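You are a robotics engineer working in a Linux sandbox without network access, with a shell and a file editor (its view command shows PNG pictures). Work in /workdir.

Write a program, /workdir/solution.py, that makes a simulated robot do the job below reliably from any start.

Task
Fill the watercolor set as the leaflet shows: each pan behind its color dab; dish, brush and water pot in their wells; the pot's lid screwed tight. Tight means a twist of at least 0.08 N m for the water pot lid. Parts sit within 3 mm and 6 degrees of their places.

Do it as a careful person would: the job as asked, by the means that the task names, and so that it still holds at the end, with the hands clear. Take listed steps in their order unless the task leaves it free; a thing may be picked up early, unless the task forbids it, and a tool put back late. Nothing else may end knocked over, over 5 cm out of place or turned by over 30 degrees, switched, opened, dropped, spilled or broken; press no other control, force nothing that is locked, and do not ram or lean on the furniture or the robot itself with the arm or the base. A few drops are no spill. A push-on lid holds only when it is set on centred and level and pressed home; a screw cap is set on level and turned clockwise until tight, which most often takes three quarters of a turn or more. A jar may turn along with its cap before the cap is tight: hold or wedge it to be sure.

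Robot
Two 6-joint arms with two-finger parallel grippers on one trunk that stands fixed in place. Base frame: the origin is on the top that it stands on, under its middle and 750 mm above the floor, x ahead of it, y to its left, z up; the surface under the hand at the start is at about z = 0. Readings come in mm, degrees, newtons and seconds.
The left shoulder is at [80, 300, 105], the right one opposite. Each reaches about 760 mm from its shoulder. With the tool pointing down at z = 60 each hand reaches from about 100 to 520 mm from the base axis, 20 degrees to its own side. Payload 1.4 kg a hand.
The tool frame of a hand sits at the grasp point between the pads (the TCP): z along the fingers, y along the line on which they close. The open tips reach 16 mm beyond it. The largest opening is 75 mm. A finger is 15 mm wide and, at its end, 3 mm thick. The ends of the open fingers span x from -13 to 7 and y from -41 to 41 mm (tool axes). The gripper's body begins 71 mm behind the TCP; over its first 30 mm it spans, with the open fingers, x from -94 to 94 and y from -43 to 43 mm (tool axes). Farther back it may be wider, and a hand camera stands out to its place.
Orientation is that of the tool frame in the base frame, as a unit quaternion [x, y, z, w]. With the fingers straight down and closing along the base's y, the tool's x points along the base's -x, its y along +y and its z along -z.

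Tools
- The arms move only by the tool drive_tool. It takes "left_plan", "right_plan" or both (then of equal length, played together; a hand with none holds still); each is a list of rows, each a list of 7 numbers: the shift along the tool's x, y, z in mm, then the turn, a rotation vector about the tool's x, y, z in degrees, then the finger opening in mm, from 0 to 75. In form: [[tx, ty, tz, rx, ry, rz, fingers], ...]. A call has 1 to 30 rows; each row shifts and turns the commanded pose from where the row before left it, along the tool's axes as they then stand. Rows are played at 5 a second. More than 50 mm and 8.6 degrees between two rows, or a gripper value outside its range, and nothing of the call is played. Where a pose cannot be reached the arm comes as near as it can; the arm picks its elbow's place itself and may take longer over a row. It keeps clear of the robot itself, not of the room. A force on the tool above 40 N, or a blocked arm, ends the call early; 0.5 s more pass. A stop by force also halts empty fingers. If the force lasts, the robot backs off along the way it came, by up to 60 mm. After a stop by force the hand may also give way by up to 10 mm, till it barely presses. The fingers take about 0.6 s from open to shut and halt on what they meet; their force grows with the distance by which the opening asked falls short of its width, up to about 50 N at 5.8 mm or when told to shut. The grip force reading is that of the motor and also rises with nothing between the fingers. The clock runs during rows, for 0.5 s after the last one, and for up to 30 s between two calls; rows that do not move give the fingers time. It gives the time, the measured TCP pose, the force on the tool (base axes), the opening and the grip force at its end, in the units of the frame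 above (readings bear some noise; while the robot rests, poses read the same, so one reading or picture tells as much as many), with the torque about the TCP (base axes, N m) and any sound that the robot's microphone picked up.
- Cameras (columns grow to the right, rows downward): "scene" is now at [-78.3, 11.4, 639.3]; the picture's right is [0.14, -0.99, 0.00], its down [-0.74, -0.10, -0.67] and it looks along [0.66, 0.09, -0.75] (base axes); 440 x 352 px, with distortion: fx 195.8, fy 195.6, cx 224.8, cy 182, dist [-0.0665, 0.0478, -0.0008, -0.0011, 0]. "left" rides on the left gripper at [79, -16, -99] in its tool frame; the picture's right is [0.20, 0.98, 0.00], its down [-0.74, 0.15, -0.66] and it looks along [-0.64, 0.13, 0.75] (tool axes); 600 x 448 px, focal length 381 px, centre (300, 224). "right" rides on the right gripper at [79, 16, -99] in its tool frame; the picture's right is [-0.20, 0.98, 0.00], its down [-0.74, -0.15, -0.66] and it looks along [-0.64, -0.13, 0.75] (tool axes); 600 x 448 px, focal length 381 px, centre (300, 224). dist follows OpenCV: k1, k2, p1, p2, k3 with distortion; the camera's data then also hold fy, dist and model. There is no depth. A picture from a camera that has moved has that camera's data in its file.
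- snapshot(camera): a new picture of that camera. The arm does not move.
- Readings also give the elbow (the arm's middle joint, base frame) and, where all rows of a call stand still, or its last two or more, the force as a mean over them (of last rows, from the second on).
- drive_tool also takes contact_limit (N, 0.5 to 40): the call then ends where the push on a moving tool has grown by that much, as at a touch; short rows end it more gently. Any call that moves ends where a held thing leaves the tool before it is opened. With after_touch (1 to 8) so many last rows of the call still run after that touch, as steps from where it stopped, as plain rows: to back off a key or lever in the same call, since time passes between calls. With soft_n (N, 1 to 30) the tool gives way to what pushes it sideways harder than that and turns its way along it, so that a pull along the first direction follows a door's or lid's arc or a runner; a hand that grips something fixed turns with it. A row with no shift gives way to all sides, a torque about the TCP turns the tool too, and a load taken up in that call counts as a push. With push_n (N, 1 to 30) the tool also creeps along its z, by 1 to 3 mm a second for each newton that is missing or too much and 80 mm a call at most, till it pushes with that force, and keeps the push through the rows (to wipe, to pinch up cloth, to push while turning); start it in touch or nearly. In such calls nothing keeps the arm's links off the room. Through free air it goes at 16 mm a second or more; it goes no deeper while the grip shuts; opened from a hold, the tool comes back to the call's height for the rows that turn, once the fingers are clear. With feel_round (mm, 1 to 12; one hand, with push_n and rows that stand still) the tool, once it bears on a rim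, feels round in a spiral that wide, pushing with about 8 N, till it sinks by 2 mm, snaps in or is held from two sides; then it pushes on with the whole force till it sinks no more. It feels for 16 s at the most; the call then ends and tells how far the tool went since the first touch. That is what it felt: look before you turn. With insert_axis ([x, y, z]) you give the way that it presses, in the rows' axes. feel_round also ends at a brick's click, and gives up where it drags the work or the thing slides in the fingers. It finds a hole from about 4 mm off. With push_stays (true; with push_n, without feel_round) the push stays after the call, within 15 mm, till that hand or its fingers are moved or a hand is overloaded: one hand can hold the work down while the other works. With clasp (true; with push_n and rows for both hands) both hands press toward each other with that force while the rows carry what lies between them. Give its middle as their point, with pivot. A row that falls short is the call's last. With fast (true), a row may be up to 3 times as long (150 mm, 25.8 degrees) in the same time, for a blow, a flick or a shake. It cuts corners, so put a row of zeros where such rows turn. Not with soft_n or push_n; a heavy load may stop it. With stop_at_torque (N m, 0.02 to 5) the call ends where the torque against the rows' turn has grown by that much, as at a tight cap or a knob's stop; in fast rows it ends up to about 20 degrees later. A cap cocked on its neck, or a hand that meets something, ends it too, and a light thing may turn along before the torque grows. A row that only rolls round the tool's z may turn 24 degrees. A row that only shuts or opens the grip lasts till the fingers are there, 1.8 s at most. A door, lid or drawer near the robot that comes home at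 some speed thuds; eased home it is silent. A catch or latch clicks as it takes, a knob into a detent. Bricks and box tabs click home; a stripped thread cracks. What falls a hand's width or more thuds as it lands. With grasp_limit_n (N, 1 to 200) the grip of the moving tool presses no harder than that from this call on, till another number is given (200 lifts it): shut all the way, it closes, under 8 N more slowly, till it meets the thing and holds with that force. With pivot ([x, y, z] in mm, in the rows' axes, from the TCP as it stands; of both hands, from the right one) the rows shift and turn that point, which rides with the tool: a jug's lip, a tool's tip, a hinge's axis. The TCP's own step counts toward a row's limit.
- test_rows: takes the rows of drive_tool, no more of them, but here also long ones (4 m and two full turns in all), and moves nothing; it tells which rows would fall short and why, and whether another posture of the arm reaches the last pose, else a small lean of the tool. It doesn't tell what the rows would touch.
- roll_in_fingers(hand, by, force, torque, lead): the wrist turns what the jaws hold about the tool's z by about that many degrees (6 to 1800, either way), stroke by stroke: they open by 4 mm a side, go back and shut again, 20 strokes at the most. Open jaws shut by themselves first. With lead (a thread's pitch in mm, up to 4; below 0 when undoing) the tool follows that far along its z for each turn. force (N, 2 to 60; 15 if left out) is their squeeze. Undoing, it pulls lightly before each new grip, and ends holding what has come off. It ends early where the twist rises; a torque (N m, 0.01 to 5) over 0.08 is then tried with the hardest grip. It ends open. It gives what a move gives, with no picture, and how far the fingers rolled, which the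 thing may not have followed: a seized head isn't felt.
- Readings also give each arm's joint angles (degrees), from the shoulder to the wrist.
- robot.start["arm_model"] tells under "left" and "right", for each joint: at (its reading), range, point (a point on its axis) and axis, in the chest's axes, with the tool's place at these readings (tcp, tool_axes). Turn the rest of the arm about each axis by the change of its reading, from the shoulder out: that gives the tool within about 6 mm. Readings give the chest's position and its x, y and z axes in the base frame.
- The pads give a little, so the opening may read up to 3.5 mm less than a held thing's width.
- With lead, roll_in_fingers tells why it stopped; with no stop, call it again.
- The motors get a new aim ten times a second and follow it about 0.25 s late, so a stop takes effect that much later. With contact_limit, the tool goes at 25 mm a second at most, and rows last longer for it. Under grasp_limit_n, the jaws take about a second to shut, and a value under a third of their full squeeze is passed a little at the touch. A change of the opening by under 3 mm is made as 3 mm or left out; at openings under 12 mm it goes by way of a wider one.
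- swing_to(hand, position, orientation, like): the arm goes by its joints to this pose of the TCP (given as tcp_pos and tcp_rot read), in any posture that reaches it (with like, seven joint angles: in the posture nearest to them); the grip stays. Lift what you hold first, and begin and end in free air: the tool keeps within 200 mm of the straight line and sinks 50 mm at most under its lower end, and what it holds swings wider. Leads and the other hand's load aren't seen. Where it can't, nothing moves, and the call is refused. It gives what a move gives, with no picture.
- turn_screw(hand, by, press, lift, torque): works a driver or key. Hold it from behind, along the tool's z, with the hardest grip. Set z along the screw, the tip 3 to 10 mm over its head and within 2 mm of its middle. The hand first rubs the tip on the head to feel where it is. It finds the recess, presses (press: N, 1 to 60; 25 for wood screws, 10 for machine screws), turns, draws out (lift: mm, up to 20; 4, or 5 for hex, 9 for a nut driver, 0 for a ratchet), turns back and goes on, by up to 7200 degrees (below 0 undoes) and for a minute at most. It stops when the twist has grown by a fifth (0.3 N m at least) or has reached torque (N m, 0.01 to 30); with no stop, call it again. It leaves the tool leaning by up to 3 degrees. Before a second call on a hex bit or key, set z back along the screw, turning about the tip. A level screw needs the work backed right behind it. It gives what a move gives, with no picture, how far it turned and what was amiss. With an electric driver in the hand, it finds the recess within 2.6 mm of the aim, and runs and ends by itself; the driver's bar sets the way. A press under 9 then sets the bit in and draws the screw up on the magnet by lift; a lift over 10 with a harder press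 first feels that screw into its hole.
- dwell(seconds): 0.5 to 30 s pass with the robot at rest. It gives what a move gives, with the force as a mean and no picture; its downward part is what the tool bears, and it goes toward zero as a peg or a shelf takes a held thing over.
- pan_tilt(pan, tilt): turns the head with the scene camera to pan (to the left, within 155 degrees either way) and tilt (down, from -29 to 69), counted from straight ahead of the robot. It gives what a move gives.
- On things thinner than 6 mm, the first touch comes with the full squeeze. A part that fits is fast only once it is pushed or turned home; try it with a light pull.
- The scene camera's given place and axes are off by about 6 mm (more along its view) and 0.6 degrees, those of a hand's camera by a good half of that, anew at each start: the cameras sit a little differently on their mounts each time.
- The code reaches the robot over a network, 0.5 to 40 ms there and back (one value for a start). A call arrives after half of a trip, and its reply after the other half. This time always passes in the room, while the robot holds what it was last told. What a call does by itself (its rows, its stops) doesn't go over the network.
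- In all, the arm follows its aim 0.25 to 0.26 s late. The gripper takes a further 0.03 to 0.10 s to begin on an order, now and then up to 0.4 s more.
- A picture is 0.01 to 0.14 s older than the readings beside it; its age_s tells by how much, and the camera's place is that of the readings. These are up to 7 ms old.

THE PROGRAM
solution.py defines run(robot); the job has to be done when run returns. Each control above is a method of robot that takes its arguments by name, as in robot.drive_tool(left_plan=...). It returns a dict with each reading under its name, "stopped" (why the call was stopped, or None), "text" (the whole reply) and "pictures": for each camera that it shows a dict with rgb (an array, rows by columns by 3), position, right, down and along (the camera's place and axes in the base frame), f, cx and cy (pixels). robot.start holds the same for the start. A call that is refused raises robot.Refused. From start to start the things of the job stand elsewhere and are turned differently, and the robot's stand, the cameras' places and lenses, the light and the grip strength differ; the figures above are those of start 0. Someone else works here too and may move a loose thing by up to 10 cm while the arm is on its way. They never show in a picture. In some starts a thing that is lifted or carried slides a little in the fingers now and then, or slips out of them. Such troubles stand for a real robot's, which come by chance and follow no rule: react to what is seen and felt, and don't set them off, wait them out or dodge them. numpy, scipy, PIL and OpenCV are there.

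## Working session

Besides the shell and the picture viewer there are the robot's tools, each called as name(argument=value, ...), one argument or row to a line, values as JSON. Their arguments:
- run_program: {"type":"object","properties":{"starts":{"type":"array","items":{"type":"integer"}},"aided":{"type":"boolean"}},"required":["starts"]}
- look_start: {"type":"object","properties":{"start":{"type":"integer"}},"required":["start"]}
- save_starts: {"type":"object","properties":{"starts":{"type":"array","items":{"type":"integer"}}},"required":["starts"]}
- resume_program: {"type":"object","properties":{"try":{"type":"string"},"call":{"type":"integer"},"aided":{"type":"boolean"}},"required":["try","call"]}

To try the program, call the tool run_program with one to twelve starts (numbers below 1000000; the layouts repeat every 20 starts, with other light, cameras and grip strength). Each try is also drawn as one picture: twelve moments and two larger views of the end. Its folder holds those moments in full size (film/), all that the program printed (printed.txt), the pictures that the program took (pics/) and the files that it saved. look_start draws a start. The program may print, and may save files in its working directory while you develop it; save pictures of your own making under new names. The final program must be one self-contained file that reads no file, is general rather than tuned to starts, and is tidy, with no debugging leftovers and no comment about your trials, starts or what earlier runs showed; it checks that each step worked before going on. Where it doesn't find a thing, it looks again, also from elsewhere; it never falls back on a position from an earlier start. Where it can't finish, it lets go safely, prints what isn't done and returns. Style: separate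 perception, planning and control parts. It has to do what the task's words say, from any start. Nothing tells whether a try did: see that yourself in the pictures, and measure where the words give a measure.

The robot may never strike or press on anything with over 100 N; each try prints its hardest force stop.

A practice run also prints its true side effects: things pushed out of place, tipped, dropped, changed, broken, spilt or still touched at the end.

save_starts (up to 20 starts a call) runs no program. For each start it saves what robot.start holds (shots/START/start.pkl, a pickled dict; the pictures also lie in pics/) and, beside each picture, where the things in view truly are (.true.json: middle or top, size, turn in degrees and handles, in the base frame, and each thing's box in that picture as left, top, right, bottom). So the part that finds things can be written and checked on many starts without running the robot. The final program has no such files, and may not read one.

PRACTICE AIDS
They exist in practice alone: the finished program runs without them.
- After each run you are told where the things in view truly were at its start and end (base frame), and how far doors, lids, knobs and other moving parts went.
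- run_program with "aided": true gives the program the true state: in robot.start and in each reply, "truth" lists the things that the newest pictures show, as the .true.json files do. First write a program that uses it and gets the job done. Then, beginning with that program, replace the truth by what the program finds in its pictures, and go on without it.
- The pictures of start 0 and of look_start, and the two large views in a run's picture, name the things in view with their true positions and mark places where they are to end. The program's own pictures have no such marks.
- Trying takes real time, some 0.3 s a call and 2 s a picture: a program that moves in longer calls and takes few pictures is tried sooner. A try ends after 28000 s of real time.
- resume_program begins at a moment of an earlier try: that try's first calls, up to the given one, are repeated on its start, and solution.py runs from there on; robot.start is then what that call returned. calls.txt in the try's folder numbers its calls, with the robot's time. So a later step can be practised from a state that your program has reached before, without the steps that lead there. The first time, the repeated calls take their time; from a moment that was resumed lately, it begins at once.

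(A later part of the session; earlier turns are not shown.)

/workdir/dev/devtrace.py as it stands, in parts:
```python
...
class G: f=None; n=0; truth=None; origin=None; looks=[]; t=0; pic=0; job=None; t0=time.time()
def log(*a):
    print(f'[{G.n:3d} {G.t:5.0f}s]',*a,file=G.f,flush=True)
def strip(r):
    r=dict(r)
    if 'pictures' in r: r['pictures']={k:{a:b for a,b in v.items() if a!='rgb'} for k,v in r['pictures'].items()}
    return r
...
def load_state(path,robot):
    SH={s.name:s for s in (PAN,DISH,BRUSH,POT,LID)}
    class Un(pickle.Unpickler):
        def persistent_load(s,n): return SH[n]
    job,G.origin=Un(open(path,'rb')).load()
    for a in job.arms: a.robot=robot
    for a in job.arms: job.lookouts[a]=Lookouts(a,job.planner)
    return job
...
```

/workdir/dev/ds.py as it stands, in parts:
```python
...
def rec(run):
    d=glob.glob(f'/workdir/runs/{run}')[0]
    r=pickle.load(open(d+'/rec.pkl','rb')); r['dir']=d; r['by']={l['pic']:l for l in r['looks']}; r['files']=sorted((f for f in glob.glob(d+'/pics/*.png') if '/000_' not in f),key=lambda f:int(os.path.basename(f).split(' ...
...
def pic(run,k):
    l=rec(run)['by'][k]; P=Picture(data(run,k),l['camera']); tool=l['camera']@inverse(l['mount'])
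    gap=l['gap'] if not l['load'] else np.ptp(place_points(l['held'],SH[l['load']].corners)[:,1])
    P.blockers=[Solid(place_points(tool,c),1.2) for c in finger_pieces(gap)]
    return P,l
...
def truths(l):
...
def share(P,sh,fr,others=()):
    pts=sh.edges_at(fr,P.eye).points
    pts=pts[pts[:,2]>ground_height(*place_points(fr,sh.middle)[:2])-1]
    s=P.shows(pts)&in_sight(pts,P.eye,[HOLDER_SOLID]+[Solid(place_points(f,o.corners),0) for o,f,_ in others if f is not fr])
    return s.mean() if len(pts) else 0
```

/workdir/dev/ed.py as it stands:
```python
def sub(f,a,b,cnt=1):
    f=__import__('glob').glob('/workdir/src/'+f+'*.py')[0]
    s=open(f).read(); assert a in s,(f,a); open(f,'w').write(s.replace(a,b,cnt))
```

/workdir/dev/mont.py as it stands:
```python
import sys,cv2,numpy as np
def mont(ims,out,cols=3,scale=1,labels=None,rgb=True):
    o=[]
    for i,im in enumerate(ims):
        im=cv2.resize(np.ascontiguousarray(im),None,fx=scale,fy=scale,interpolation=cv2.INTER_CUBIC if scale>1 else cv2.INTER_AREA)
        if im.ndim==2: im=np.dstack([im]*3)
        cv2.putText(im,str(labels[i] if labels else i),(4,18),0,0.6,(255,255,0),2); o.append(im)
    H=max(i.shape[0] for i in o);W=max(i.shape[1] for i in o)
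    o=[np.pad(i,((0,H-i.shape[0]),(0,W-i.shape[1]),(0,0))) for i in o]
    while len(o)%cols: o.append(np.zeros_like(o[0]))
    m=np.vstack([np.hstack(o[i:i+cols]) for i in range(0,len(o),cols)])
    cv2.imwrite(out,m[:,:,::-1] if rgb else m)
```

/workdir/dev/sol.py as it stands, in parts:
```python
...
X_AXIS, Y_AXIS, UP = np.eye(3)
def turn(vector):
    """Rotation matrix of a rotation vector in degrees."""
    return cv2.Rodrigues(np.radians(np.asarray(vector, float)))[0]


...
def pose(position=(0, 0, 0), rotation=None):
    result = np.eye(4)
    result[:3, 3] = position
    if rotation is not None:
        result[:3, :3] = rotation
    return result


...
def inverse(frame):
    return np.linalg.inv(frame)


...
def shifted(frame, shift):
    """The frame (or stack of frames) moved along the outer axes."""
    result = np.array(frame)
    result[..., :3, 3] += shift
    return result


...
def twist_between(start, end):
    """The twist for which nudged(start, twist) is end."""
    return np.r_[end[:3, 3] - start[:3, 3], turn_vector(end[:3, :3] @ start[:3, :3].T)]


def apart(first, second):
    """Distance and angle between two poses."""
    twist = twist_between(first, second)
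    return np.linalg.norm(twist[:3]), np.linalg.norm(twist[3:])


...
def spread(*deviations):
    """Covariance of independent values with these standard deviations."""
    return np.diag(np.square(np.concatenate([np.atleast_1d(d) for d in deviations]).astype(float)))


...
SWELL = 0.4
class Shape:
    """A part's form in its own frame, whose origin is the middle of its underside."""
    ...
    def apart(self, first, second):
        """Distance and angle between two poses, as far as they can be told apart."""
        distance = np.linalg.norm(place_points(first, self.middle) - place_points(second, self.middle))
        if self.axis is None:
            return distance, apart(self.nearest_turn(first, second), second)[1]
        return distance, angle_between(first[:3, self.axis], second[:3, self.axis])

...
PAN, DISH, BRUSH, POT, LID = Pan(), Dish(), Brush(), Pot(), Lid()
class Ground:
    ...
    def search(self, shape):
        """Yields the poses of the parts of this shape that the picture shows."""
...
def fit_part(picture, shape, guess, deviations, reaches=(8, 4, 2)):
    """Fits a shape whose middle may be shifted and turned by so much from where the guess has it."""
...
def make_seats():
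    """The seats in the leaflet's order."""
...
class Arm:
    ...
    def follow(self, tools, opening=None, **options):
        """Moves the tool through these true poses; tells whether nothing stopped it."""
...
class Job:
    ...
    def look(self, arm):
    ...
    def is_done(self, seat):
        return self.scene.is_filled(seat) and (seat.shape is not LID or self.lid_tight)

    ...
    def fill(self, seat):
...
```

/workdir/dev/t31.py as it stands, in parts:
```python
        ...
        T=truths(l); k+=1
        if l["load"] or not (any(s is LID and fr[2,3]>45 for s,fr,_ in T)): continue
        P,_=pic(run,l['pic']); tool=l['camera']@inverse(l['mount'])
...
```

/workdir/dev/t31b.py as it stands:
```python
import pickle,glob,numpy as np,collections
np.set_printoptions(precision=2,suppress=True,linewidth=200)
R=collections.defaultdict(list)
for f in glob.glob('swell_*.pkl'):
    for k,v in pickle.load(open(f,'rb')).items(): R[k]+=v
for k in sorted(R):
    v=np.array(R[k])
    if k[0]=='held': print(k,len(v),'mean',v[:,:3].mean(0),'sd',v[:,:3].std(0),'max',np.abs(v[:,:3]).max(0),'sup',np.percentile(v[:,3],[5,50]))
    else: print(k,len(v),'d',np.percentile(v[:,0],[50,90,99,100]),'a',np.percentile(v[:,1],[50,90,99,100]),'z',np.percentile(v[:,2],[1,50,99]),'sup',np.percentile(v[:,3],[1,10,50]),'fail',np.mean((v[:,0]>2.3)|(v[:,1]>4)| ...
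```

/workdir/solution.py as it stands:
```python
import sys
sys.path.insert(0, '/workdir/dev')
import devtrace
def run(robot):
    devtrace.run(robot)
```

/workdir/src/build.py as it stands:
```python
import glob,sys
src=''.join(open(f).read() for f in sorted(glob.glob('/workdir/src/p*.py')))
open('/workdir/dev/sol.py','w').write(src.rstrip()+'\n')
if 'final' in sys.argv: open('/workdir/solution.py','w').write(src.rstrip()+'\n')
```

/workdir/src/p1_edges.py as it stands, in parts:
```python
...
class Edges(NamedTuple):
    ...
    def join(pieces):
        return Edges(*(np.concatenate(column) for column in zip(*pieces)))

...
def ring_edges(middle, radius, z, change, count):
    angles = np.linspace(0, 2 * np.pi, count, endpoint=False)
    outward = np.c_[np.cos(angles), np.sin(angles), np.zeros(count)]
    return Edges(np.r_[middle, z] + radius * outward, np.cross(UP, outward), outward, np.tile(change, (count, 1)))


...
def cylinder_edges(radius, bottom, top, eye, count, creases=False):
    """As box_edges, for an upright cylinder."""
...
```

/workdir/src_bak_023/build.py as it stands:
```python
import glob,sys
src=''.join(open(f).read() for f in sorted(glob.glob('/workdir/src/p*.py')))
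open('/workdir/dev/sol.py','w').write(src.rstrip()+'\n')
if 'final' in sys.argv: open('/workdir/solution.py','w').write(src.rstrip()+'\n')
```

```bash
cd /workdir/dev; python3 - <<'E'
from ed import sub
sub('p4','ring_edges((0, 0), 16.27, 11.15','ring_edges((0, 0), 16.15, 11.15')
sub('p4','cylinder_edges(16.47, 0.25, 11.45, eye, 44)','cylinder_edges(16.33, 0.25, 11.45, eye, 44)')
E
cd ..; python3 src/build.py; cd dev; sed -i 's/if l\["load"\] or not (any/if not (l["load"]=="lid" or any/' t31.py; (python3 t31.py a 026_start65 026_start61 024_start74 024_start119 024_start102 017_start40 017_start44 017_start46 017_start56 017_start57 & python3 t31.py b 026_start63 024_start118 024_start123 024_start139 017_start48 017_start49 017_start50 017_start51 017_start52 017_start58 017_start59; wait); python3 t31b.py | grep lid;  python3 - <<'E'
from ed import sub
sub('p4','SWELL = 0.4\n\n\nclass Shape:','class Shape:')
sub('p4','swell=SWELL','swell=0.25')
E
cd ..; python3 src/build.py; awk '/FILL lid/{f=1} f' runs/026_start65/log.txt | sed -n '22,75p' | cut -c1-170
```

```text
('held', 'lid', 0) 137 mean [0.04 0.17 0.1 ] sd [0.54 0.39 0.61] max [3.03 1.84 3.44] sup [0.87 0.93]
('held', 'lid', 0.25) 137 mean [-0.04  0.17  0.21] sd [0.48 0.38 0.52] max [1.67 1.5  2.26] sup [0.87 0.93]
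('held', 'lid', 0.4) 137 mean [-0.1   0.18  0.28] sd [0.46 0.38 0.52] max [1.5  1.39 1.74] sup [0.86 0.93]
('seat', 'lid', 0) 71 d [0.88 1.57 1.69 1.7 ] a [0.88 1.71 3.24 3.28] z [-1.66 -0.79  0.51] sup [0.8  0.84 0.88] fail 0.0
('seat', 'lid', 0.25) 71 d [0.81 1.12 1.24 1.27] a [0.93 1.66 3.27 3.3 ] z [-1.21 -0.7   0.37] sup [0.8  0.84 0.88] fail 0.0
('seat', 'lid', 0.4) 71 d [0.76 0.94 1.03 1.04] a [0.92 1.61 3.3  3.31] z [-0.96 -0.65  0.29] sup [0.8  0.82 0.88] fail 0.0
[352   589s]      upd pan [ -64.7 -190.1   18.8] y175 t0 ERR[ 0.  -0.1 -0.2] dy-0.1 tt0 r170
[352   589s]      upd lid [ -65.7 -240.4   17.9] y5 t0 ERR[-0.  -0.4 -0.1] dy0.0 tt0 r169
[352   589s] PLAN lid: left w33.0 lid [ -65.7 -240.4   17.9] y5 t0 ERR[-0.  -0.4 -0.1] dy0.0 tt0 tilt 0->0 rest None cpu 0.0
[353   593s]    follow 14 err [-0.8 -0.4  0.2 -0.2  0.1 -0.4] F [ 0.3 -0.1 -0.9] gap 30.0
[353   593s]    settle 0 calls err [-0.8 -0.4  0.2 -0.2  0.1 -0.4] F [ 0.3 -0.1 -0.9]
[355   600s]    follow 30 err [ 0.2  0.1  1.9 -0.1  0.   0.2] F [-0.1  2.   0.8] gap 56.4
[355   600s]    settle 0 calls err [ 0.2  0.1  1.9 -0.1  0.   0.2] F [-0.1  2.   0.8]
[356   600s] look left pic85 at [ -64.7 -240.7   71.3] sup 0.99 n 37 corr [ 0.4 -0.6  0.  -0.   0.   0.1] cpu 1.2 parts 16
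[356   600s]      upd pan [ -65.5 -190.    18.7] y175 t0 ERR[-0.8 -0.  -0.3] dy-0.1 tt0 r171
[356   600s]      upd lid [ -66.2 -240.4   17.8] y6 t0 ERR[-0.5 -0.4 -0.2] dy0.0 tt0 r172
[358   604s]    settle 2 calls err [-0.   0.8  1.4  0.1  0.1 -0.2] F [ 0.2  1.2 -0.4]
[360   606s]    settle 2 calls err [-0.3  0.6 -0.1  0.1  0.   0. ] F [-0.8  0.6 -0.1]
[361   608s]    grip gap 31.7
[363   614s]    follow 12 err [-1.7  2.1 -2.8  0.3  0.5 -0.2] F [ 1.  -2.   0.1] gap 31.7
[363   614s]    settle 0 calls err [-1.7  2.1 -2.8  0.3  0.5 -0.2] F [ 1.  -2.   0.1]
[364   614s] look left pic86 at [ 35.6 -96.   91.3] sup 0.97 n 76 corr [-0.8 -0.6 -0.1 -0.   0.1 -0.1] cpu 0.2 parts 15
[364   614s]      held lid [ 35.6 -96.4  77.8] y-90 t0 ERR[ 0.3 -0.4 -1.2] dy0.0 tt1 d [ 0.1  0.3  0.3 -0.3 -0.   0. ] sup 0.92 n 45
[367   617s]    settle 3 calls err [-0.6 -0.2 -0.3  0.1  0.1 -0.1] F [-0.6  0.9 -0.5]
[368   617s] look left pic87 at [ 37.3 -98.2  80. ] sup 0.95 n 71 corr [-0.  -0.3  0.  -0.   0.   0. ] cpu 0.2 parts 15
[368   617s]      held lid [ 37.4 -98.8  66.3] y-90 t0 ERR[ 0.1 -0.8 -0.7] dy0.0 tt0 d [-0.1  0.   0.1 -0.3 -0.   0. ] sup 0.95 n 45
[370   619s]    settle 2 calls err [-0.  -0.2 -0.1 -0.1 -0.2  0.2] F [-0.3  0.7  0.1]
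[371   619s] look left pic88 at [ 37.9 -97.8  80.3] sup 0.94 n 70 corr [-0.1 -0.  -0.   0.   0.  -0.1] cpu 0.2 parts 15
[371   619s]      held lid [ 38.  -98.4  66.5] y-90 t0 ERR[-0.3 -0.4 -1.5] dy0.0 tt0 d [-0.1  0.   0.1 -0.1 -0.   0. ] sup 0.94 n 45
[373   620s] look left pic89 at [ 37.5 -96.9  77.2] sup 0.95 n 71 corr [-0.2 -0.   0.5 -0.  -0.  -0. ] cpu 0.2 parts 15
[373   620s]      held lid [ 37.4 -97.5  63.8] y-90 t0 ERR[ 0.1 -0.5 -1.2] dy0.0 tt0 d [-0.  -0.   0.  -0.1 -0.1  0. ] sup 0.96 n 45
[376   623s]    settle 3 calls err [ 0.4  0.1 -0.6  0.1  0.2  0.1] F [-1.5  1.1 -0.2]
[377   623s] look left pic90 at [ 38.9 -97.4  79.7] sup 0.96 n 69 corr [ 0.4  0.  -0.2  0.  -0.   0. ] cpu 0.2 parts 15
[377   623s]      held lid [ 39.1 -97.9  65.9] y-90 t0 ERR[-0.2 -0.9 -1.1] dy0.0 tt1 d [-0.   0.   0.   0.  -0.1  0. ] sup 0.96 n 45
[380   626s]    settle 3 calls err [-0.3  0.2 -0.6  0.2  0.2 -0. ] F [ 0.  -0.7  0.2]
[381   626s] look left pic91 at [ 38.1 -97.   79.7] sup 0.92 n 71 corr [ 0.4  0.3 -0.3  0.   0.   0.1] cpu 0.2 parts 15
[381   626s]      held lid [ 38.3 -97.4  65.7] y-90 t0 ERR[ 0.  -1.4 -1.3] dy0.0 tt1 d [-0.  -0.   0.  -0.1 -0.1  0. ] sup 0.97 n 45
[383   628s] look left pic92 at [ 37.7 -96.2  77.3] sup 0.92 n 70 corr [ 0.3  0.2  0.5 -0.  -0.   0. ] cpu 0.2 parts 15
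[383   628s]      held lid [ 38.  -96.6  63.8] y-90 t0 ERR[-0.3 -0.6 -1.2] dy0.0 tt0 d [ 0.   0.  -0.   0.1 -0.   0. ] sup 0.96 n 45
[386   631s]    settle 3 calls err [ 0.5 -0.2 -1.   0.3  0.2  0. ] F [-0.5  0.8 -0.6]
[387   631s] look left pic93 at [ 38.6 -97.8  79.4] sup 0.96 n 70 corr [ 0.  -0.  -0.2  0.  -0.   0. ] cpu 0.2 parts 15
[387   631s]      held lid [ 38.6 -98.3  65.5] y-90 t0 ERR[ 0.3 -0.3 -1.5] dy0.0 tt1 d [-0.  0.  0. -0. -0.  0.] sup 0.94 n 45
[389   633s] look left pic94 at [ 38.6 -98.   73.8] sup 0.93 n 68 corr [-0.1 -0.2 -0.1  0.   0.   0. ] cpu 0.2 parts 15
[389   633s]      held lid [ 38.5 -98.6  60. ] y-90 t0 ERR[ 0.2 -0.6 -1. ] dy0.0 tt1 d [-0.  -0.  -0.  -0.1 -0.3  0. ] sup 0.95 n 45
[389   633s]    release [ 0.4 -0.4 -1.3  0.   0.1  0.1]
[391   635s]    follow 2 err [ 0.6 -0.8 -0.   0.1  0.2 -0. ] F [-0.8  1.3 -0.6] gap 45.9
[393   636s] look left pic95 at [ 38.9 -98.7 110.9] sup 0.95 n 67 corr [-0.4 -0.   0.   0.   0.  -0.1] cpu 0.2 parts 16
[393   636s]      upd lid [ 38.  -98.4  59.5] y-90 t1 ERR[-0.3 -0.4 -1.5] dy0.0 tt0 r168
[393   636s] SCREW
[394   641s]    follow 19 err [ 0.8  0.1 -0.8  0.2  0.6 -0.4] F [0.7 0.2 0.1] gap 46.5
[394   641s]    settle 0 calls err [ 0.8  0.1 -0.8  0.2  0.6 -0.4] F [0.7 0.2 0.1]
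[395   641s] look left pic96 at [ 37.6 -99.4  93.8] sup 0.91 n 261 corr [-0.9 -1.1 -0.3  0.1 -0.  -0.1] cpu 1.3 parts 16
[396   645s]    follow 12 err [ 0.3 -0.7 -0.3  0.2  0.4 -0.4] F [ 0.2 -0.2 -0.2] gap 46.5
[396   645s]    settle 0 calls err [ 0.3 -0.7 -0.3  0.2  0.4 -0.4] F [ 0.2 -0.2 -0.2]
[397   647s]    grip gap 31.7
[398   653s]    follow 29 err [0.7 0.8 1.5 0.  0.3 0.4] F [ 0.7 -0.4  4.7] gap 31.7 T 0.06 yaw -132
[400   660s]    follow 12 err [ 0.2  0.1 -0.8  0.1  0.4 -0.3] F [ 1.  -0.9  0.2] gap 46.9
[400   660s]    settle 0 calls err [ 0.2  0.1 -0.8  0.1  0.4 -0.3] F [ 1.  -0.9  0.2]
[401   661s]    grip gap 32.0
[402   668s]    follow 29 err [0.1 0.2 0.9 0.3 0.3 0.5] F [-0.1 -1.4  5.2] gap 32.0 T 0.00 yaw -132
```

```bash
cd /workdir/dev; python3 - <<'E'
import glob,re,numpy as np
for f in sorted(glob.glob('../runs/0[12][4678]*/log.txt')):
    L=open(f).read().split('\n'); zs=[]
    for l in L:
        m=re.search(r'held lid \[(.*?)\]',l)
        if m:
            p=np.array(m.group(1).split(),float)
            if np.hypot(p[0]-38.1,p[1]+98.1)<6 and p[2]<65: zs.append(f'({p[0]-38.1:.1f},{p[1]+98.1:.1f},{p[2]:.1f})')
    print(f.split('/')[2],' '.join(zs))
E
```

```text
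014_start0 
014_start13 
016_start23 (0.4,0.2,60.3)
016_start27 (-1.0,0.5,63.7) (-0.6,-0.2,63.1) (-0.3,0.6,63.7) (-0.9,0.2,62.5) (0.4,0.2,60.5)
016_start34 (-0.1,0.2,60.3)
016_start35 (-0.1,0.2,60.5)
017_start40 (0.3,-0.1,60.9)
017_start44 (-0.8,0.9,63.9) (0.1,0.1,60.0)
017_start46 (0.1,-0.1,60.9)
017_start48 (0.1,0.3,64.0) (0.1,0.3,63.9) (-0.3,0.1,64.2) (-0.3,0.0,64.2) (-0.3,0.2,64.1)
017_start49 (-0.4,-0.4,64.0) (0.0,-0.4,64.0) (0.3,0.5,64.4) (-0.1,0.2,60.5)
017_start50 (0.3,0.1,60.0)
017_start51 (-0.9,-0.2,64.0) (-0.7,-0.8,63.8) (-1.0,-0.7,64.9) (0.1,-0.5,60.7)
017_start52 (0.3,-0.1,60.6)
017_start56 (0.4,-0.7,60.6)
017_start57 (-0.5,-0.1,61.0)
017_start58 (-0.2,-0.1,60.8)
017_start59 (0.5,0.0,60.0)
018_start60 
018_start64 (-0.2,0.2,60.2)
018_start67 
018_start70 (-0.3,0.2,60.6)
018_start75 (0.2,0.5,60.6)
018_start76 (0.3,-0.3,60.6)
024_start102 (-0.9,1.1,63.6) (0.1,0.8,61.8)
024_start118 (0.2,-0.2,60.3)
024_start119 (0.3,0.1,60.9)
024_start123 (-0.5,0.6,63.7) (-0.5,0.8,63.9) (0.1,-0.2,60.0)
024_start139 (0.6,-0.5,60.0)
024_start74 (-0.9,0.3,63.6) (-1.3,-0.1,63.5) (-0.8,-0.1,63.0) (0.5,-0.2,59.8)
026_start61 (-0.2,0.1,60.5)
026_start62 
026_start63 (-0.4,0.2,60.9)
026_start65 (-0.7,0.6,63.8) (-0.1,1.5,63.8) (0.4,-0.5,60.0)
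```

```bash
cd /workdir/dev; python3 - <<'E'
from ed import sub
sub('p8','''        """Sets the lid level on the neck, which leaves it 1 mm of play. Once down it catches and would lift the pot."""
        def miss():
            return twist_between(target, arm.load_pose)

        for _ in range(5):
''','''        """Sets the lid level on the neck, which leaves it 1 mm of play, and rubs it round if it hangs on the rim."""
        def miss():
            return twist_between(target, arm.load_pose)

        down = shifted(target, UP * -1.5)
        circle = [shifted(down, turn((0, 0, angle)) @ (2.5, 0, 0)) for angle in range(0, 420, 45)]
        for _ in range(4):
''')
sub('p8','''            arm.follow([shifted(target, UP * -1.5) @ inverse(arm.held)], step=2.0)
            self.look(arm)
            if miss()[2] < 1.2 and np.hypot(*miss()[3:5]) < 4:
                return
''','''            for way in ([down], circle + [down]):
                arm.follow(way @ inverse(arm.held), step=2.0)
                self.look(arm)
                if miss()[2] < 1.2 and np.hypot(*miss()[3:5]) < 4:
                    return
''')
E
cd ..; python3 src/build.py; grep -n "FILL lid" runs/017_start48/log.txt runs/026_start65/log.txt runs/024_start74/log.txt; cat > dev/cfg.py <<'E'
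import sol, devtrace
from sol import *
from devtrace import log,G
def main(robot):
    job=devtrace.load_state('/workdir/runs/026_start65/state_337.pkl',robot)
    old=Job.cap
    rng=np.random.default_rng()
    def cap(job,arm,target):
        a=rng.uniform(0,360); off=turn((0,0,a))@(1.3,0,0); log('OFFSET',off)
        old(job,arm,shifted(target,off))
    Job.cap=cap
    job.fill(job.scene.seats[15]); print(job.is_done(job.scene.seats[15]))
E
```

```text
runs/017_start48/log.txt:449:[346   615s] FILL lid
runs/026_start65/log.txt:452:[337   571s] FILL lid
runs/026_start65/log.txt:750:[615  1247s] FILL lid
runs/024_start74/log.txt:527:[417   792s] FILL lid
```

resume_program(
  try="026_start65",
  call=337,
  aided=true,
)

```text
start 65: the program ran to its end; ended at 772 s after 128 calls; force stops 0; side effects: none; picture: runs/027_start65/film.png
truly, at the start (base frame, mm): large watercolor pan middle [380.0, 440.0, 19.0], turned -68.0 degrees; large watercolor pan middle [315.0, 426.0, 19.0], turned -39.0 degrees; large watercolor pan middle [300.0, -70.0, 19.0], turned -89.0 degrees; square water pot middle [314.0, -134.0, 33.0], turned 87.0 degrees; large watercolor pan middle [220.0, 310.0, 19.0], turned -99.0 degrees; large watercolor pan middle [380.0, 375.0, 19.0], turned -110.0 degrees; short wash brush middle [409.0, 120.0, 23.0], turned -90.0 degrees; large watercolor pan middle [220.0, -70.0, 19.0], turned -95.0 degrees; large watercolor pan middle [220.0, 375.0, 19.0], turned -94.0 degrees; large watercolor pan middle [380.0, -70.0, 19.0], turned -110.0 degrees; large watercolor pan middle [300.0, 310.0, 19.0], turned -110.0 degrees; small mixing dish middle [205.0, -216.0, 20.0], turned 36.0 degrees; large watercolor pan middle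 [300.0, 375.0, 19.0], turned -102.0 degrees; large watercolor pan middle [380.0, 310.0, 19.0], turned -76.0 degrees; water pot lid middle [322.0, -326.0, 15.0], turned -39.0 degrees; watercolor board middle [305.0, 120.0, 12.0], turned -90.0 degrees
truly, at the end (base frame, mm): large watercolor pan middle [380.0, 440.0, 19.0], turned -68.0 degrees; large watercolor pan middle [331.0, 232.0, 31.0], turned 90.0 degrees; large watercolor pan middle [300.0, -70.0, 19.0], turned -89.0 degrees; square water pot middle [323.0, 22.0, 39.0], turned 91.0 degrees; large watercolor pan middle [220.0, 310.0, 19.0], turned -99.0 degrees; short wash brush middle [409.0, 120.0, 23.0], turned -90.0 degrees; large watercolor pan middle [220.0, -70.0, 19.0], turned -95.0 degrees; large watercolor pan middle [280.0, 232.0, 31.0], turned 90.0 degrees; large watercolor pan middle [220.0, 440.0, 19.0], turned -83.0 degrees; large watercolor pan middle [380.0, -70.0, 19.0], turned -110.0 degrees; large watercolor pan middle [300.0, 310.0, 19.0], turned -110.0 degrees; small mixing dish middle [254.0, 26.0, 33.0], turned -175.0 degrees; large watercolor pan middle [300.0, 375.0, 19.0], turned -102.0 degrees; large watercolor pan middle [380.0, 310.0, 19.0], turned -76.0 degrees; water pot lid middle [323.0, 22.0, 57.0], turned 92.0 degrees; wooden pan holder middle [285.0, 120.0, 21.0], turned -90.0 degrees
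lid: the left arm cannot reach there
True
```

```bash
cd /workdir; grep -E "OFFSET|held lid|follow 1[01] |release|SHORT|RECOVER|PLAN|STOP|upd lid|SCREW" runs/027_start65/log.txt | cut -c1-190
```

```text
[  0   571s] PLAN lid: right w33.0 lid [  34.1 -359.6   17.9] y-4 t0 ERR[-1.2  0.4 -0.1] dy0.0 tt0 tilt 0->0 rest [ -65. -240.   12.] cpu 0.2
[  3   576s]      upd lid [  34.7 -360.2   18. ] y-4 t0 ERR[-0.6 -0.2  0. ] dy0.0 tt0 r169
[  8   584s]    follow 10 err [-0.9  0.9  1.   0.1 -0.1 -0.2] F [0.3 0.4 0.9] gap 32.0
[  9   584s]      held lid [ -65.6 -239.3   35.3] y-0 t0 ERR[ 0.1 -0.3  0.3] dy0.0 tt0 d [-0.5 -0.  -0.4  0.3 -0.1 -0. ] sup 0.92 n 46
[ 12   587s]    release [ 0.1  0.1 -0.4 -0.3  0.2 -0.3]
[ 16   590s]      upd lid [ -65.2 -239.9   18. ] y0 t0 ERR[-0.5  0.1 -0. ] dy0.0 tt0 r165
[ 16   590s] PLAN lid: left w33.0 lid [ -65.2 -239.9   18. ] y0 t0 ERR[-0.5  0.1 -0. ] dy0.0 tt0 tilt 0->0 rest None cpu 0.0
[ 20   602s]      upd lid [ -65.2 -240.1   18. ] y0 t0 ERR[-0.5 -0.1 -0. ] dy0.0 tt0 r170
[ 27   616s]    follow 11 err [-0.4 -1.8 -1.2 -0.1  0.1 -0.5] F [ 0.1  0.9 -0.8] gap 32.0
[ 28   616s]      held lid [ 37.  -99.2  79.8] y-91 t1 ERR[-0.3 -0.2 -0.2] dy0.0 tt0 d [ 1.3  0.1 -0.   0.2 -0.5  0. ] sup 0.88 n 46
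[ 28   616s] OFFSET [0.5 1.2 0. ]
[ 32   619s]      held lid [ 37.7 -97.5  65.8] y-90 t0 ERR[-0.6 -0.5 -0.2] dy0.0 tt1 d [-0.1 -0.   0.  -0.2 -0.1 -0. ] sup 0.88 n 46
[ 36   622s]      held lid [ 38.6 -96.4  67.1] y-90 t0 ERR[ 0.3 -0.4  0.1] dy0.0 tt1 d [-0.   0.   0.  -0.  -0.1 -0. ] sup 0.90 n 46
[ 38   624s]      held lid [ 38.8 -96.   64.6] y-90 t1 ERR[-0.5  0.  -0.4] dy0.0 tt0 d [-0.1  0.   0.  -0.1 -0.5 -0. ] sup 0.90 n 45
[ 39   627s]    follow 11 err [ 0.3  1.3  4.3 -0.  -0.2  0.3] F [ 0.8 -0.7  8.9] gap 32.0
[ 40   627s]      held lid [ 38.8 -95.7  64.5] y-90 t1 ERR[-0.5 -0.7 -0.5] dy0.0 tt1 d [-0.1  0.  -0.  -0.2 -0.6 -0. ] sup 0.90 n 45
[ 44   630s]      held lid [ 39.6 -96.   65.7] y-90 t0 ERR[-0.7 -0.  -0.3] dy0.0 tt0 d [-0.   0.   0.  -0.  -0.3 -0. ] sup 0.90 n 45
[ 47   632s]      held lid [ 38.5 -97.1  67.1] y-90 t0 ERR[ 0.2 -0.1 -0.9] dy0.0 tt0 d [-0.  -0.   0.   0.  -0.2  0. ] sup 0.91 n 45
[ 49   634s]      held lid [ 38.1 -95.8  63.4] y-90 t6 ERR[-0.2 -0.8 -0.6] dy0.0 tt5 d [-0.9 -0.  -0.1  0.4 -5.7  0.1] sup 0.93 n 45
[ 50   638s]    follow 11 err [-0.1  2.   3.1  0.5  0.1  0.1] F [-0.3  0.7  3.7] gap 32.0
[ 51   638s]      held lid [ 38.1 -95.4  63.4] y-90 t6 ERR[-0.2 -0.4 -0.6] dy0.0 tt6 d [-0.8 -0.1 -0.3  0.1 -6.2  0.1] sup 0.87 n 43
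[ 52   638s]    SHORT ['roached as far as the arm can: row 1 (row 1: joint 4 at its end (1 is at the shoulder); short by 3.0 mm and 2.0 degrees)']
[ 53   639s]    SHORT ['roached as far as the arm can: row 1 (row 1: joint 4 at its end (1 is at the shoulder); short by 4.0 mm and 3.0 degrees)']
[ 54   640s]    SHORT ['roached as far as the arm can: row 1 (row 1: joint 4 at its end (1 is at the shoulder); short by 4.0 mm and 2.0 degrees)']
[ 55   640s]      held lid [ 38.7 -95.1  64.3] y-90 t2 ERR[-0.6 -0.1 -0.7] dy0.0 tt2 d [-0.   0.   0.  -0.  -0.1 -0. ] sup 0.85 n 43
[ 56   641s]    SHORT ['roached as far as the arm can: row 1 (row 1: joint 4 at its end (1 is at the shoulder); short by 4.0 mm and 2.0 degrees)']
[ 57   642s]    SHORT ['roached as far as the arm can: row 1 (row 1: joint 4 at its end (1 is at the shoulder); short by 4.0 mm and 2.0 degrees)']
[ 57   642s] RECOVER the left arm cannot reach there
[ 59   647s]    follow 11 err [ 1.3  0.8 -2.9  0.2  0.   0.6] F [-0.7 -0.7  1.5] gap 32.0
[ 60   647s]      held lid [ -13.8 -239.2   31.2] y-164 t0 ERR[-0.1 -0.2 -0.8] dy0.0 tt0 d [-0.  0. -0. -0. -0. -0.] sup 0.75 n 43
[ 65   653s]    release [0. 0. 0. 0. 0. 0.]
[ 69   656s]      upd lid [ -14.3 -240.9   18. ] y-167 t0 ERR[-0.6 -0.9  0. ] dy0.0 tt0 r168
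[ 69   656s] PLAN lid: left w33.0 lid [ -14.3 -240.9   18. ] y-167 t0 ERR[-0.6 -0.9  0. ] dy0.0 tt0 tilt 0->0 rest None cpu 0.0
[ 71   658s]      upd lid [ -14.4 -240.7   18. ] y-167 t0 ERR[-0.7 -0.7  0. ] dy0.0 tt0 r170
[ 78   672s]      held lid [ 37.4 -99.4  80. ] y-0 t0 ERR[ 0.1 -0.4  0. ] dy0.0 tt0 d [-0.   0.1  0.   0.  -0.3 -0. ] sup 0.87 n 46
[ 78   672s] OFFSET [0.7 1.1 0. ]
[ 81   676s]      held lid [ 39.1 -97.2  66.4] y-0 t0 ERR[-0.2 -0.2 -0.6] dy0.0 tt1 d [-0.1 -0.   0.   0.  -0.2 -0. ] sup 0.83 n 46
[ 83   678s]      held lid [ 38.1 -97.5  63.6] y-0 t3 ERR[-0.2 -0.5 -0.4] dy0.0 tt3 d [-0.   0.1  0.5  0.   2.5 -0. ] sup 0.85 n 47
[ 84   682s]    follow 11 err [ 0.2 -0.4  3.6 -0.5  0.  -0.4] F [ 0.8 -1.9  8.9] gap 32.0
[ 85   682s]      held lid [ 39.1 -97.6  63.8] y-0 t1 ERR[-0.2 -0.6 -1.2] dy0.0 tt2 d [ 0.1 -0.   0.  -0.1  0.6  0. ] sup 0.84 n 47
[ 89   685s]      held lid [ 39.  -96.7  65.6] y0 t0 ERR[-0.3  0.3 -0.4] dy0.0 tt1 d [ 0.   0.   0.   0.   0.2 -0. ] sup 0.82 n 47
[ 91   687s]      held lid [ 38.5 -96.8  64.1] y0 t0 ERR[ 0.2  0.2 -0.9] dy0.0 tt1 d [ 0.  -0.  -0.   0.1  0.2 -0. ] sup 0.85 n 47
[ 92   691s]    follow 11 err [-0.3 -0.7  1.2 -0.1 -0.1  0.2] F [ 0.1  1.2 -0.2] gap 32.0
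[ 93   691s]      held lid [ 38.6 -97.8  60.7] y0 t0 ERR[ 0.3  0.2 -0.3] dy0.0 tt1 d [ 0.   0.  -0.  -0.   0.2  0. ] sup 0.82 n 47
[ 93   691s]    release [ 0.4  0.3 -0.5 -0.1  0.1  0.2]
[ 97   695s]      upd lid [ 38.1 -98.1  57. ] y0 t0 ERR[-0.2 -1.1 -4. ] dy0.0 tt0 r168
[ 97   695s] SCREW
[119   760s]    STOP drive_tool stopped in row 18 (left hand): the torque grew by the amount asked; the commanded pose is now the measured one
[124   769s]    STOP drive_tool stopped in row 3 (left hand): the torque grew by the amount asked; the commanded pose is now the measured one
[128   772s]      upd lid [ 38.1 -98.1  57. ] y0 t0 ERR[-0.2 -0.1  0. ] dy0.0 tt0 r170
```

```bash
cd /workdir/dev; python3 - <<'E'
from ed import sub
sub('p8','''circle = [shifted(down, turn((0, 0, angle)) @ (2.5, 0, 0)) for angle in range(0, 420, 45)]''','''circle = [shifted(target, turn((0, 0, angle)) @ (4, 0, 0)) for angle in range(0, 420, 45)]''')
sub('p4','''    patch, tint_share = 26, 0.5
''','''    patch, tint_share = 26, 0.5
    play = spread([0.6, 0.6, 3], [2.5] * 3)
''')
E
cd ..; python3 src/build.py; cd dev; cat > t32.py <<'E'
from ds import *
import sys,collections
goal=make_seats()[-1].goal; res=collections.defaultdict(list)
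for run in sys.argv[1:]:
    for l in rec(run)['looks']:
        if not l['truth'] or l['origin'] is None or l['load']: continue
        for s,fr,tilt in truths(l):
            if s is LID and np.linalg.norm(fr[:3,3]-goal[:3,3])<9:
                P,_=pic(run,l['pic'])
                if share(P,s,fr)<0.7 or np.linalg.norm(fr[:3,3]-P.eye)>260: continue
                for i,play in enumerate((Shape.play,spread([0.6,0.6,3],[2.5]*3),spread([0.4,0.4,4],[2]*3))):
                    f=fit_part(P,s,goal,play,(6,3,2)); res[i,round(fr[2,3]-goal[2,3])].append((f.pose[2,3]-goal[2,3],*s.apart(f.pose,goal),f.support))
    rec.cache_clear()
for k in sorted(res): v=np.array(res[k]); print(k,len(v),*[np.percentile(v[:,i],[0,50,100]) for i in range(4)])
E
python3 t32.py 026_start65 026_start61 026_start63 024_start74 024_start119 024_start102 024_start118 024_start123 024_start139 017_start4{0,4,6,8,9} 017_start5{0,1,2,6,7,8,9}; grep -n "PLAN lid" ../runs/027_start65/log.txt | cut -c1-30; cat > cfg.py <<'E'
import sol, devtrace
from sol import *
from devtrace import log,G
def main(robot):
    job=devtrace.load_state('/workdir/runs/026_start65/state_337.pkl',robot)
    old=Job.cap
    rng=np.random.default_rng()
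    def cap(job,arm,target):
        a=rng.uniform(0,360); off=turn((0,0,a))@(1.3,0,0); log('OFFSET',off)
        old(job,arm,shifted(target,off)); raise SystemError
    Job.cap=cap
    try: job.fill(job.scene.seats[15])
    except SystemError: pass
    G.f.flush(); print(''.join([l[:150].rstrip()+'\n' for l in open('log.txt') if 'held lid' in l or 'OFFSET' in l or 'follow 11 ' in l][2:]))
E
```

```text
(0, 0) 73 [-1.26 -0.7   0.38] [0.32 0.82 1.27] [0.18 0.94 3.3 ] [0.8  0.88 0.95]
(0, 4) 42 [0.74 2.57 3.28] [1.21 2.65 3.41] [0.23 0.94 3.7 ] [0.27 0.8  0.89]
(1, 0) 73 [-1.6  -1.01  0.13] [0.34 1.06 1.62] [0.21 0.91 3.31] [0.79 0.88 0.94]
(1, 4) 42 [2.77 3.5  4.55] [2.81 3.52 4.56] [0.14 0.81 3.05] [0.34 0.86 0.96]
(2, 0) 73 [-1.62 -1.09 -0.12] [0.23 1.11 1.64] [0.18 0.8  3.21] [0.8  0.88 0.94]
(2, 4) 42 [2.8  3.63 4.78] [2.83 3.65 4.79] [0.16 0.73 2.88] [0.75 0.86 0.96]
2:[  0   571s] PLAN lid: right
24:[ 16   590s] PLAN lid: left
84:[ 69   656s] PLAN lid: left
```

resume_program(
  try="026_start65",
  call=337,
  aided=true,
)

```text
start 65: the program ran to its end; ended at 641 s after 47 calls; force stops 0; side effects: pan lid is still touched; picture: runs/028_start65/film.png
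truly, at the start (base frame, mm): large watercolor pan middle [380.0, 440.0, 19.0], turned -68.0 degrees; large watercolor pan middle [315.0, 426.0, 19.0], turned -39.0 degrees; large watercolor pan middle [300.0, -70.0, 19.0], turned -89.0 degrees; square water pot middle [314.0, -134.0, 33.0], turned 87.0 degrees; large watercolor pan middle [220.0, 310.0, 19.0], turned -99.0 degrees; large watercolor pan middle [380.0, 375.0, 19.0], turned -110.0 degrees; short wash brush middle [409.0, 120.0, 23.0], turned -90.0 degrees; large watercolor pan middle [220.0, -70.0, 19.0], turned -95.0 degrees; large watercolor pan middle [220.0, 375.0, 19.0], turned -94.0 degrees; large watercolor pan middle [380.0, -70.0, 19.0], turned -110.0 degrees; large watercolor pan middle [300.0, 310.0, 19.0], turned -110.0 degrees; small mixing dish middle [205.0, -216.0, 20.0], turned 36.0 degrees; large watercolor pan middle [300.0, 375.0, 19.0], turned -102.0 degrees; large watercolor pan middle [380.0, 310.0, 19.0], turned -76.0 degrees; water pot lid middle [322.0, -326.0, 15.0], turned -39.0 degrees; watercolor board middle [305.0, 120.0, 12.0], turned -90.0 degrees
truly, at the end (base frame, mm): large watercolor pan middle [380.0, 440.0, 19.0], turned -68.0 degrees; large watercolor pan middle [300.0, -70.0, 19.0], turned -89.0 degrees; square water pot middle [323.0, 22.0, 39.0], turned 90.0 degrees; short wash brush middle [409.0, 120.0, 23.0], turned -90.0 degrees; large watercolor pan middle [220.0, -70.0, 19.0], turned -95.0 degrees; large watercolor pan middle [279.0, 232.0, 31.0], turned 90.0 degrees; large watercolor pan middle [220.0, 440.0, 19.0], turned -83.0 degrees; small mixing dish middle [254.0, 26.0, 33.0], turned -175.0 degrees; large watercolor pan middle [300.0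, 375.0, 19.0], turned -102.0 degrees; water pot lid middle [323.0, 22.0, 61.0], turned 174.0 degrees; wooden pan holder middle [285.0, 120.0, 21.0], turned -90.0 degrees; watercolor board middle [305.0, 120.0, 12.0], turned -90.0 degrees; watercolor set leaflet middle [580.0, 96.0, 133.0], turned -92.0 degrees
[ 26   612s] OFFSET [-0.6 -1.2  0. ]
[ 30   615s]      held lid [ 37.4 -99.9  66. ] y-90 t0 ERR[ 0.1  0.1 -1. ] dy0.0 tt0 d [-0.   0.  -0.  -0.2 -0.  -0. ] sup 0.90 n 45
[ 32   617s]      held lid [  37.  -100.1   64.3] y-90 t1 ERR[-0.3 -0.1 -0.7] dy0.0 tt0 d [-0.  -0.  -0.  -0.1 -0.  -0. ] sup 0.93 n 45
[ 33   623s]    follow 11 err [ 0.5  0.7  3.7  0.  -0.7 -0.1] F [ 0.3 -2.3  7.2] gap 32.0
[ 34   623s]      held lid [ 37.9 -98.8  64.1] y-90 t1 ERR[-0.4  0.2 -0.9] dy0.0 tt1 d [-0.   0.   0.   0.  -0.1  0. ] sup 0.92 n 45
[ 37   625s]      held lid [ 38.1 -99.3  66.4] y-90 t1 ERR[-0.2 -0.3 -0.6] dy0.0 tt1 d [-0. -0.  0. -0. -0. -0.] sup 0.93 n 45
[ 39   627s]      held lid [ 37.4 -99.1  64.1] y-90 t0 ERR[ 0.1 -0.1 -0.9] dy0.0 tt1 d [-0.  0.  0.  0. -0.  0.] sup 0.91 n 46
[ 40   632s]    follow 11 err [-0.8 -0.   4.1 -0.  -0.4 -0.2] F [ 0.8 -0.4  6. ] gap 32.0
[ 41   632s]      held lid [ 37.3 -98.8  64.2] y-90 t1 ERR[ 0.  -0.8 -0.8] dy0.0 tt1 d [-0. -0.  0. -0. -0. -0.] sup 0.90 n 45
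[ 43   634s]      held lid [ 37.8 -99.2  66.1] y-90 t0 ERR[-0.5 -0.2 -0.9] dy0.0 tt1 d [-0.  0.  0. -0. -0. -0.] sup 0.92 n 45
[ 45   635s]      held lid [ 37.7 -98.8  64. ] y-90 t0 ERR[ 0.4 -0.8 -1. ] dy0.0 tt1 d [ 0.  -0.   0.   0.1  0.1  0. ] sup 0.92 n 45
[ 46   641s]    follow 11 err [-0.1  0.5  1.1  0.1 -0.3 -0. ] F [-0.3  1.5  1.7] gap 32.0
[ 47   641s]      held lid [ 38.1 -98.8  60.5] y-90 t0 ERR[-0.2 -0.8 -0.5] dy0.0 tt1 d [-0.1  0.  -0.1  0.  -0.2  0. ] sup 0.89 n 45
```

resume_program(
  try="026_start65",
  call=337,
  aided=true,
)

```text
start 65: the program ran to its end; ended at 625 s after 38 calls; force stops 0; side effects: pan lid is still touched; picture: runs/029_start65/film.png
truly, at the start (base frame, mm): large watercolor pan middle [380.0, 440.0, 19.0], turned -68.0 degrees; large watercolor pan middle [315.0, 426.0, 19.0], turned -39.0 degrees; large watercolor pan middle [300.0, -70.0, 19.0], turned -89.0 degrees; square water pot middle [314.0, -134.0, 33.0], turned 87.0 degrees; large watercolor pan middle [220.0, 310.0, 19.0], turned -99.0 degrees; large watercolor pan middle [380.0, 375.0, 19.0], turned -110.0 degrees; short wash brush middle [409.0, 120.0, 23.0], turned -90.0 degrees; large watercolor pan middle [220.0, -70.0, 19.0], turned -95.0 degrees; large watercolor pan middle [220.0, 375.0, 19.0], turned -94.0 degrees; large watercolor pan middle [380.0, -70.0, 19.0], turned -110.0 degrees; large watercolor pan middle [300.0, 310.0, 19.0], turned -110.0 degrees; small mixing dish middle [205.0, -216.0, 20.0], turned 36.0 degrees; large watercolor pan middle [300.0, 375.0, 19.0], turned -102.0 degrees; large watercolor pan middle [380.0, 310.0, 19.0], turned -76.0 degrees; water pot lid middle [322.0, -326.0, 15.0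], turned -39.0 degrees; watercolor board middle [305.0, 120.0, 12.0], turned -90.0 degrees
truly, at the end (base frame, mm): large watercolor pan middle [380.0, 440.0, 19.0], turned -68.0 degrees; large watercolor pan middle [331.0, 232.0, 31.0], turned 90.0 degrees; large watercolor pan middle [300.0, -70.0, 19.0], turned -89.0 degrees; square water pot middle [324.0, 22.0, 39.0], turned 90.0 degrees; short wash brush middle [409.0, 120.0, 23.0], turned -90.0 degrees; large watercolor pan middle [220.0, -70.0, 19.0], turned -95.0 degrees; large watercolor pan middle [279.0, 232.0, 31.0], turned 90.0 degrees; large watercolor pan middle [220.0, 440.0, 19.0], turned -83.0 degrees; large watercolor pan middle [380.0, -70.0, 19.0], turned -110.0 degrees; small mixing dish middle [255.0, 26.0, 33.0], turned -175.0 degrees; water pot lid middle [324.0, 22.0, 61.0], turned 178.0 degrees; wooden pan holder middle [285.0, 120.0, 21.0], turned -90.0 degrees; watercolor board middle [305.0, 120.0, 12.0], turned -90.0 degrees; watercolor set leaflet middle [580.0, 96.0, 133.0], turned -92.0 degrees
[ 27   612s] OFFSET [-0.6 -1.1  0. ]
[ 31   615s]      held lid [  37.  -100.1   66.9] y-90 t0 ERR[-0.3 -0.1 -0.1] dy0.0 tt0 d [-0.   0.1  0.  -0.2 -0.1 -0. ] sup 0.91 n 46
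[ 34   617s]      held lid [ 37.3 -99.8  67.2] y-90 t0 ERR[ 0.   0.2 -0.8] dy0.0 tt1 d [-0.  -0.   0.  -0.1 -0.1 -0. ] sup 0.92 n 45
[ 36   619s]      held lid [ 37.9 -98.9  64.1] y-90 t0 ERR[ 0.6  0.1 -0.9] dy0.0 tt1 d [-0. -0.  0. -0.  0.  0.] sup 0.89 n 45
[ 37   625s]    follow 11 err [ 0.8  1.1  0.8 -0.1 -0.4 -0.2] F [-1.6  1.3  2.2] gap 32.0
[ 38   625s]      held lid [ 38.6 -98.   60.6] y-90 t1 ERR[-0.7 -0.  -0.4] dy0.0 tt0 d [-0.1 -0.  -0.   0.2 -0.5  0. ] sup 0.93 n 45
```

```bash
cd /workdir/dev; python3 - <<'E'
from ed import sub
sub('p4','play = spread([0.6, 0.6, 3], [2.5] * 3)','play = spread([0.4, 0.4, 4], [2] * 3)')
E
cd ..; python3 src/build.py; printf 'import sol\ndef main(robot): sol.run(robot)\n' > dev/cfg.py; cat > dev/verdict.py <<'E'
# success by the last truth of an aided run: python3 verdict.py RUNPREFIX
import sys,re
from ds import *
for d in sorted(glob.glob(f'/workdir/runs/{sys.argv[1]}*')):
    L=open(d+'/log.txt').read()
    print(os.path.basename(d),L.strip().split('\n')[-1],'looks',L.count('] look'),'gone',L.count('GONE'),'plans',L.count('PLAN'),'recover',L.count('RECOVER'),'screws',L.count('SCREW'),'short',L.count('SHORT'),'sounds',L.count('SOUND'))
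E
```

```text
(no output)
```

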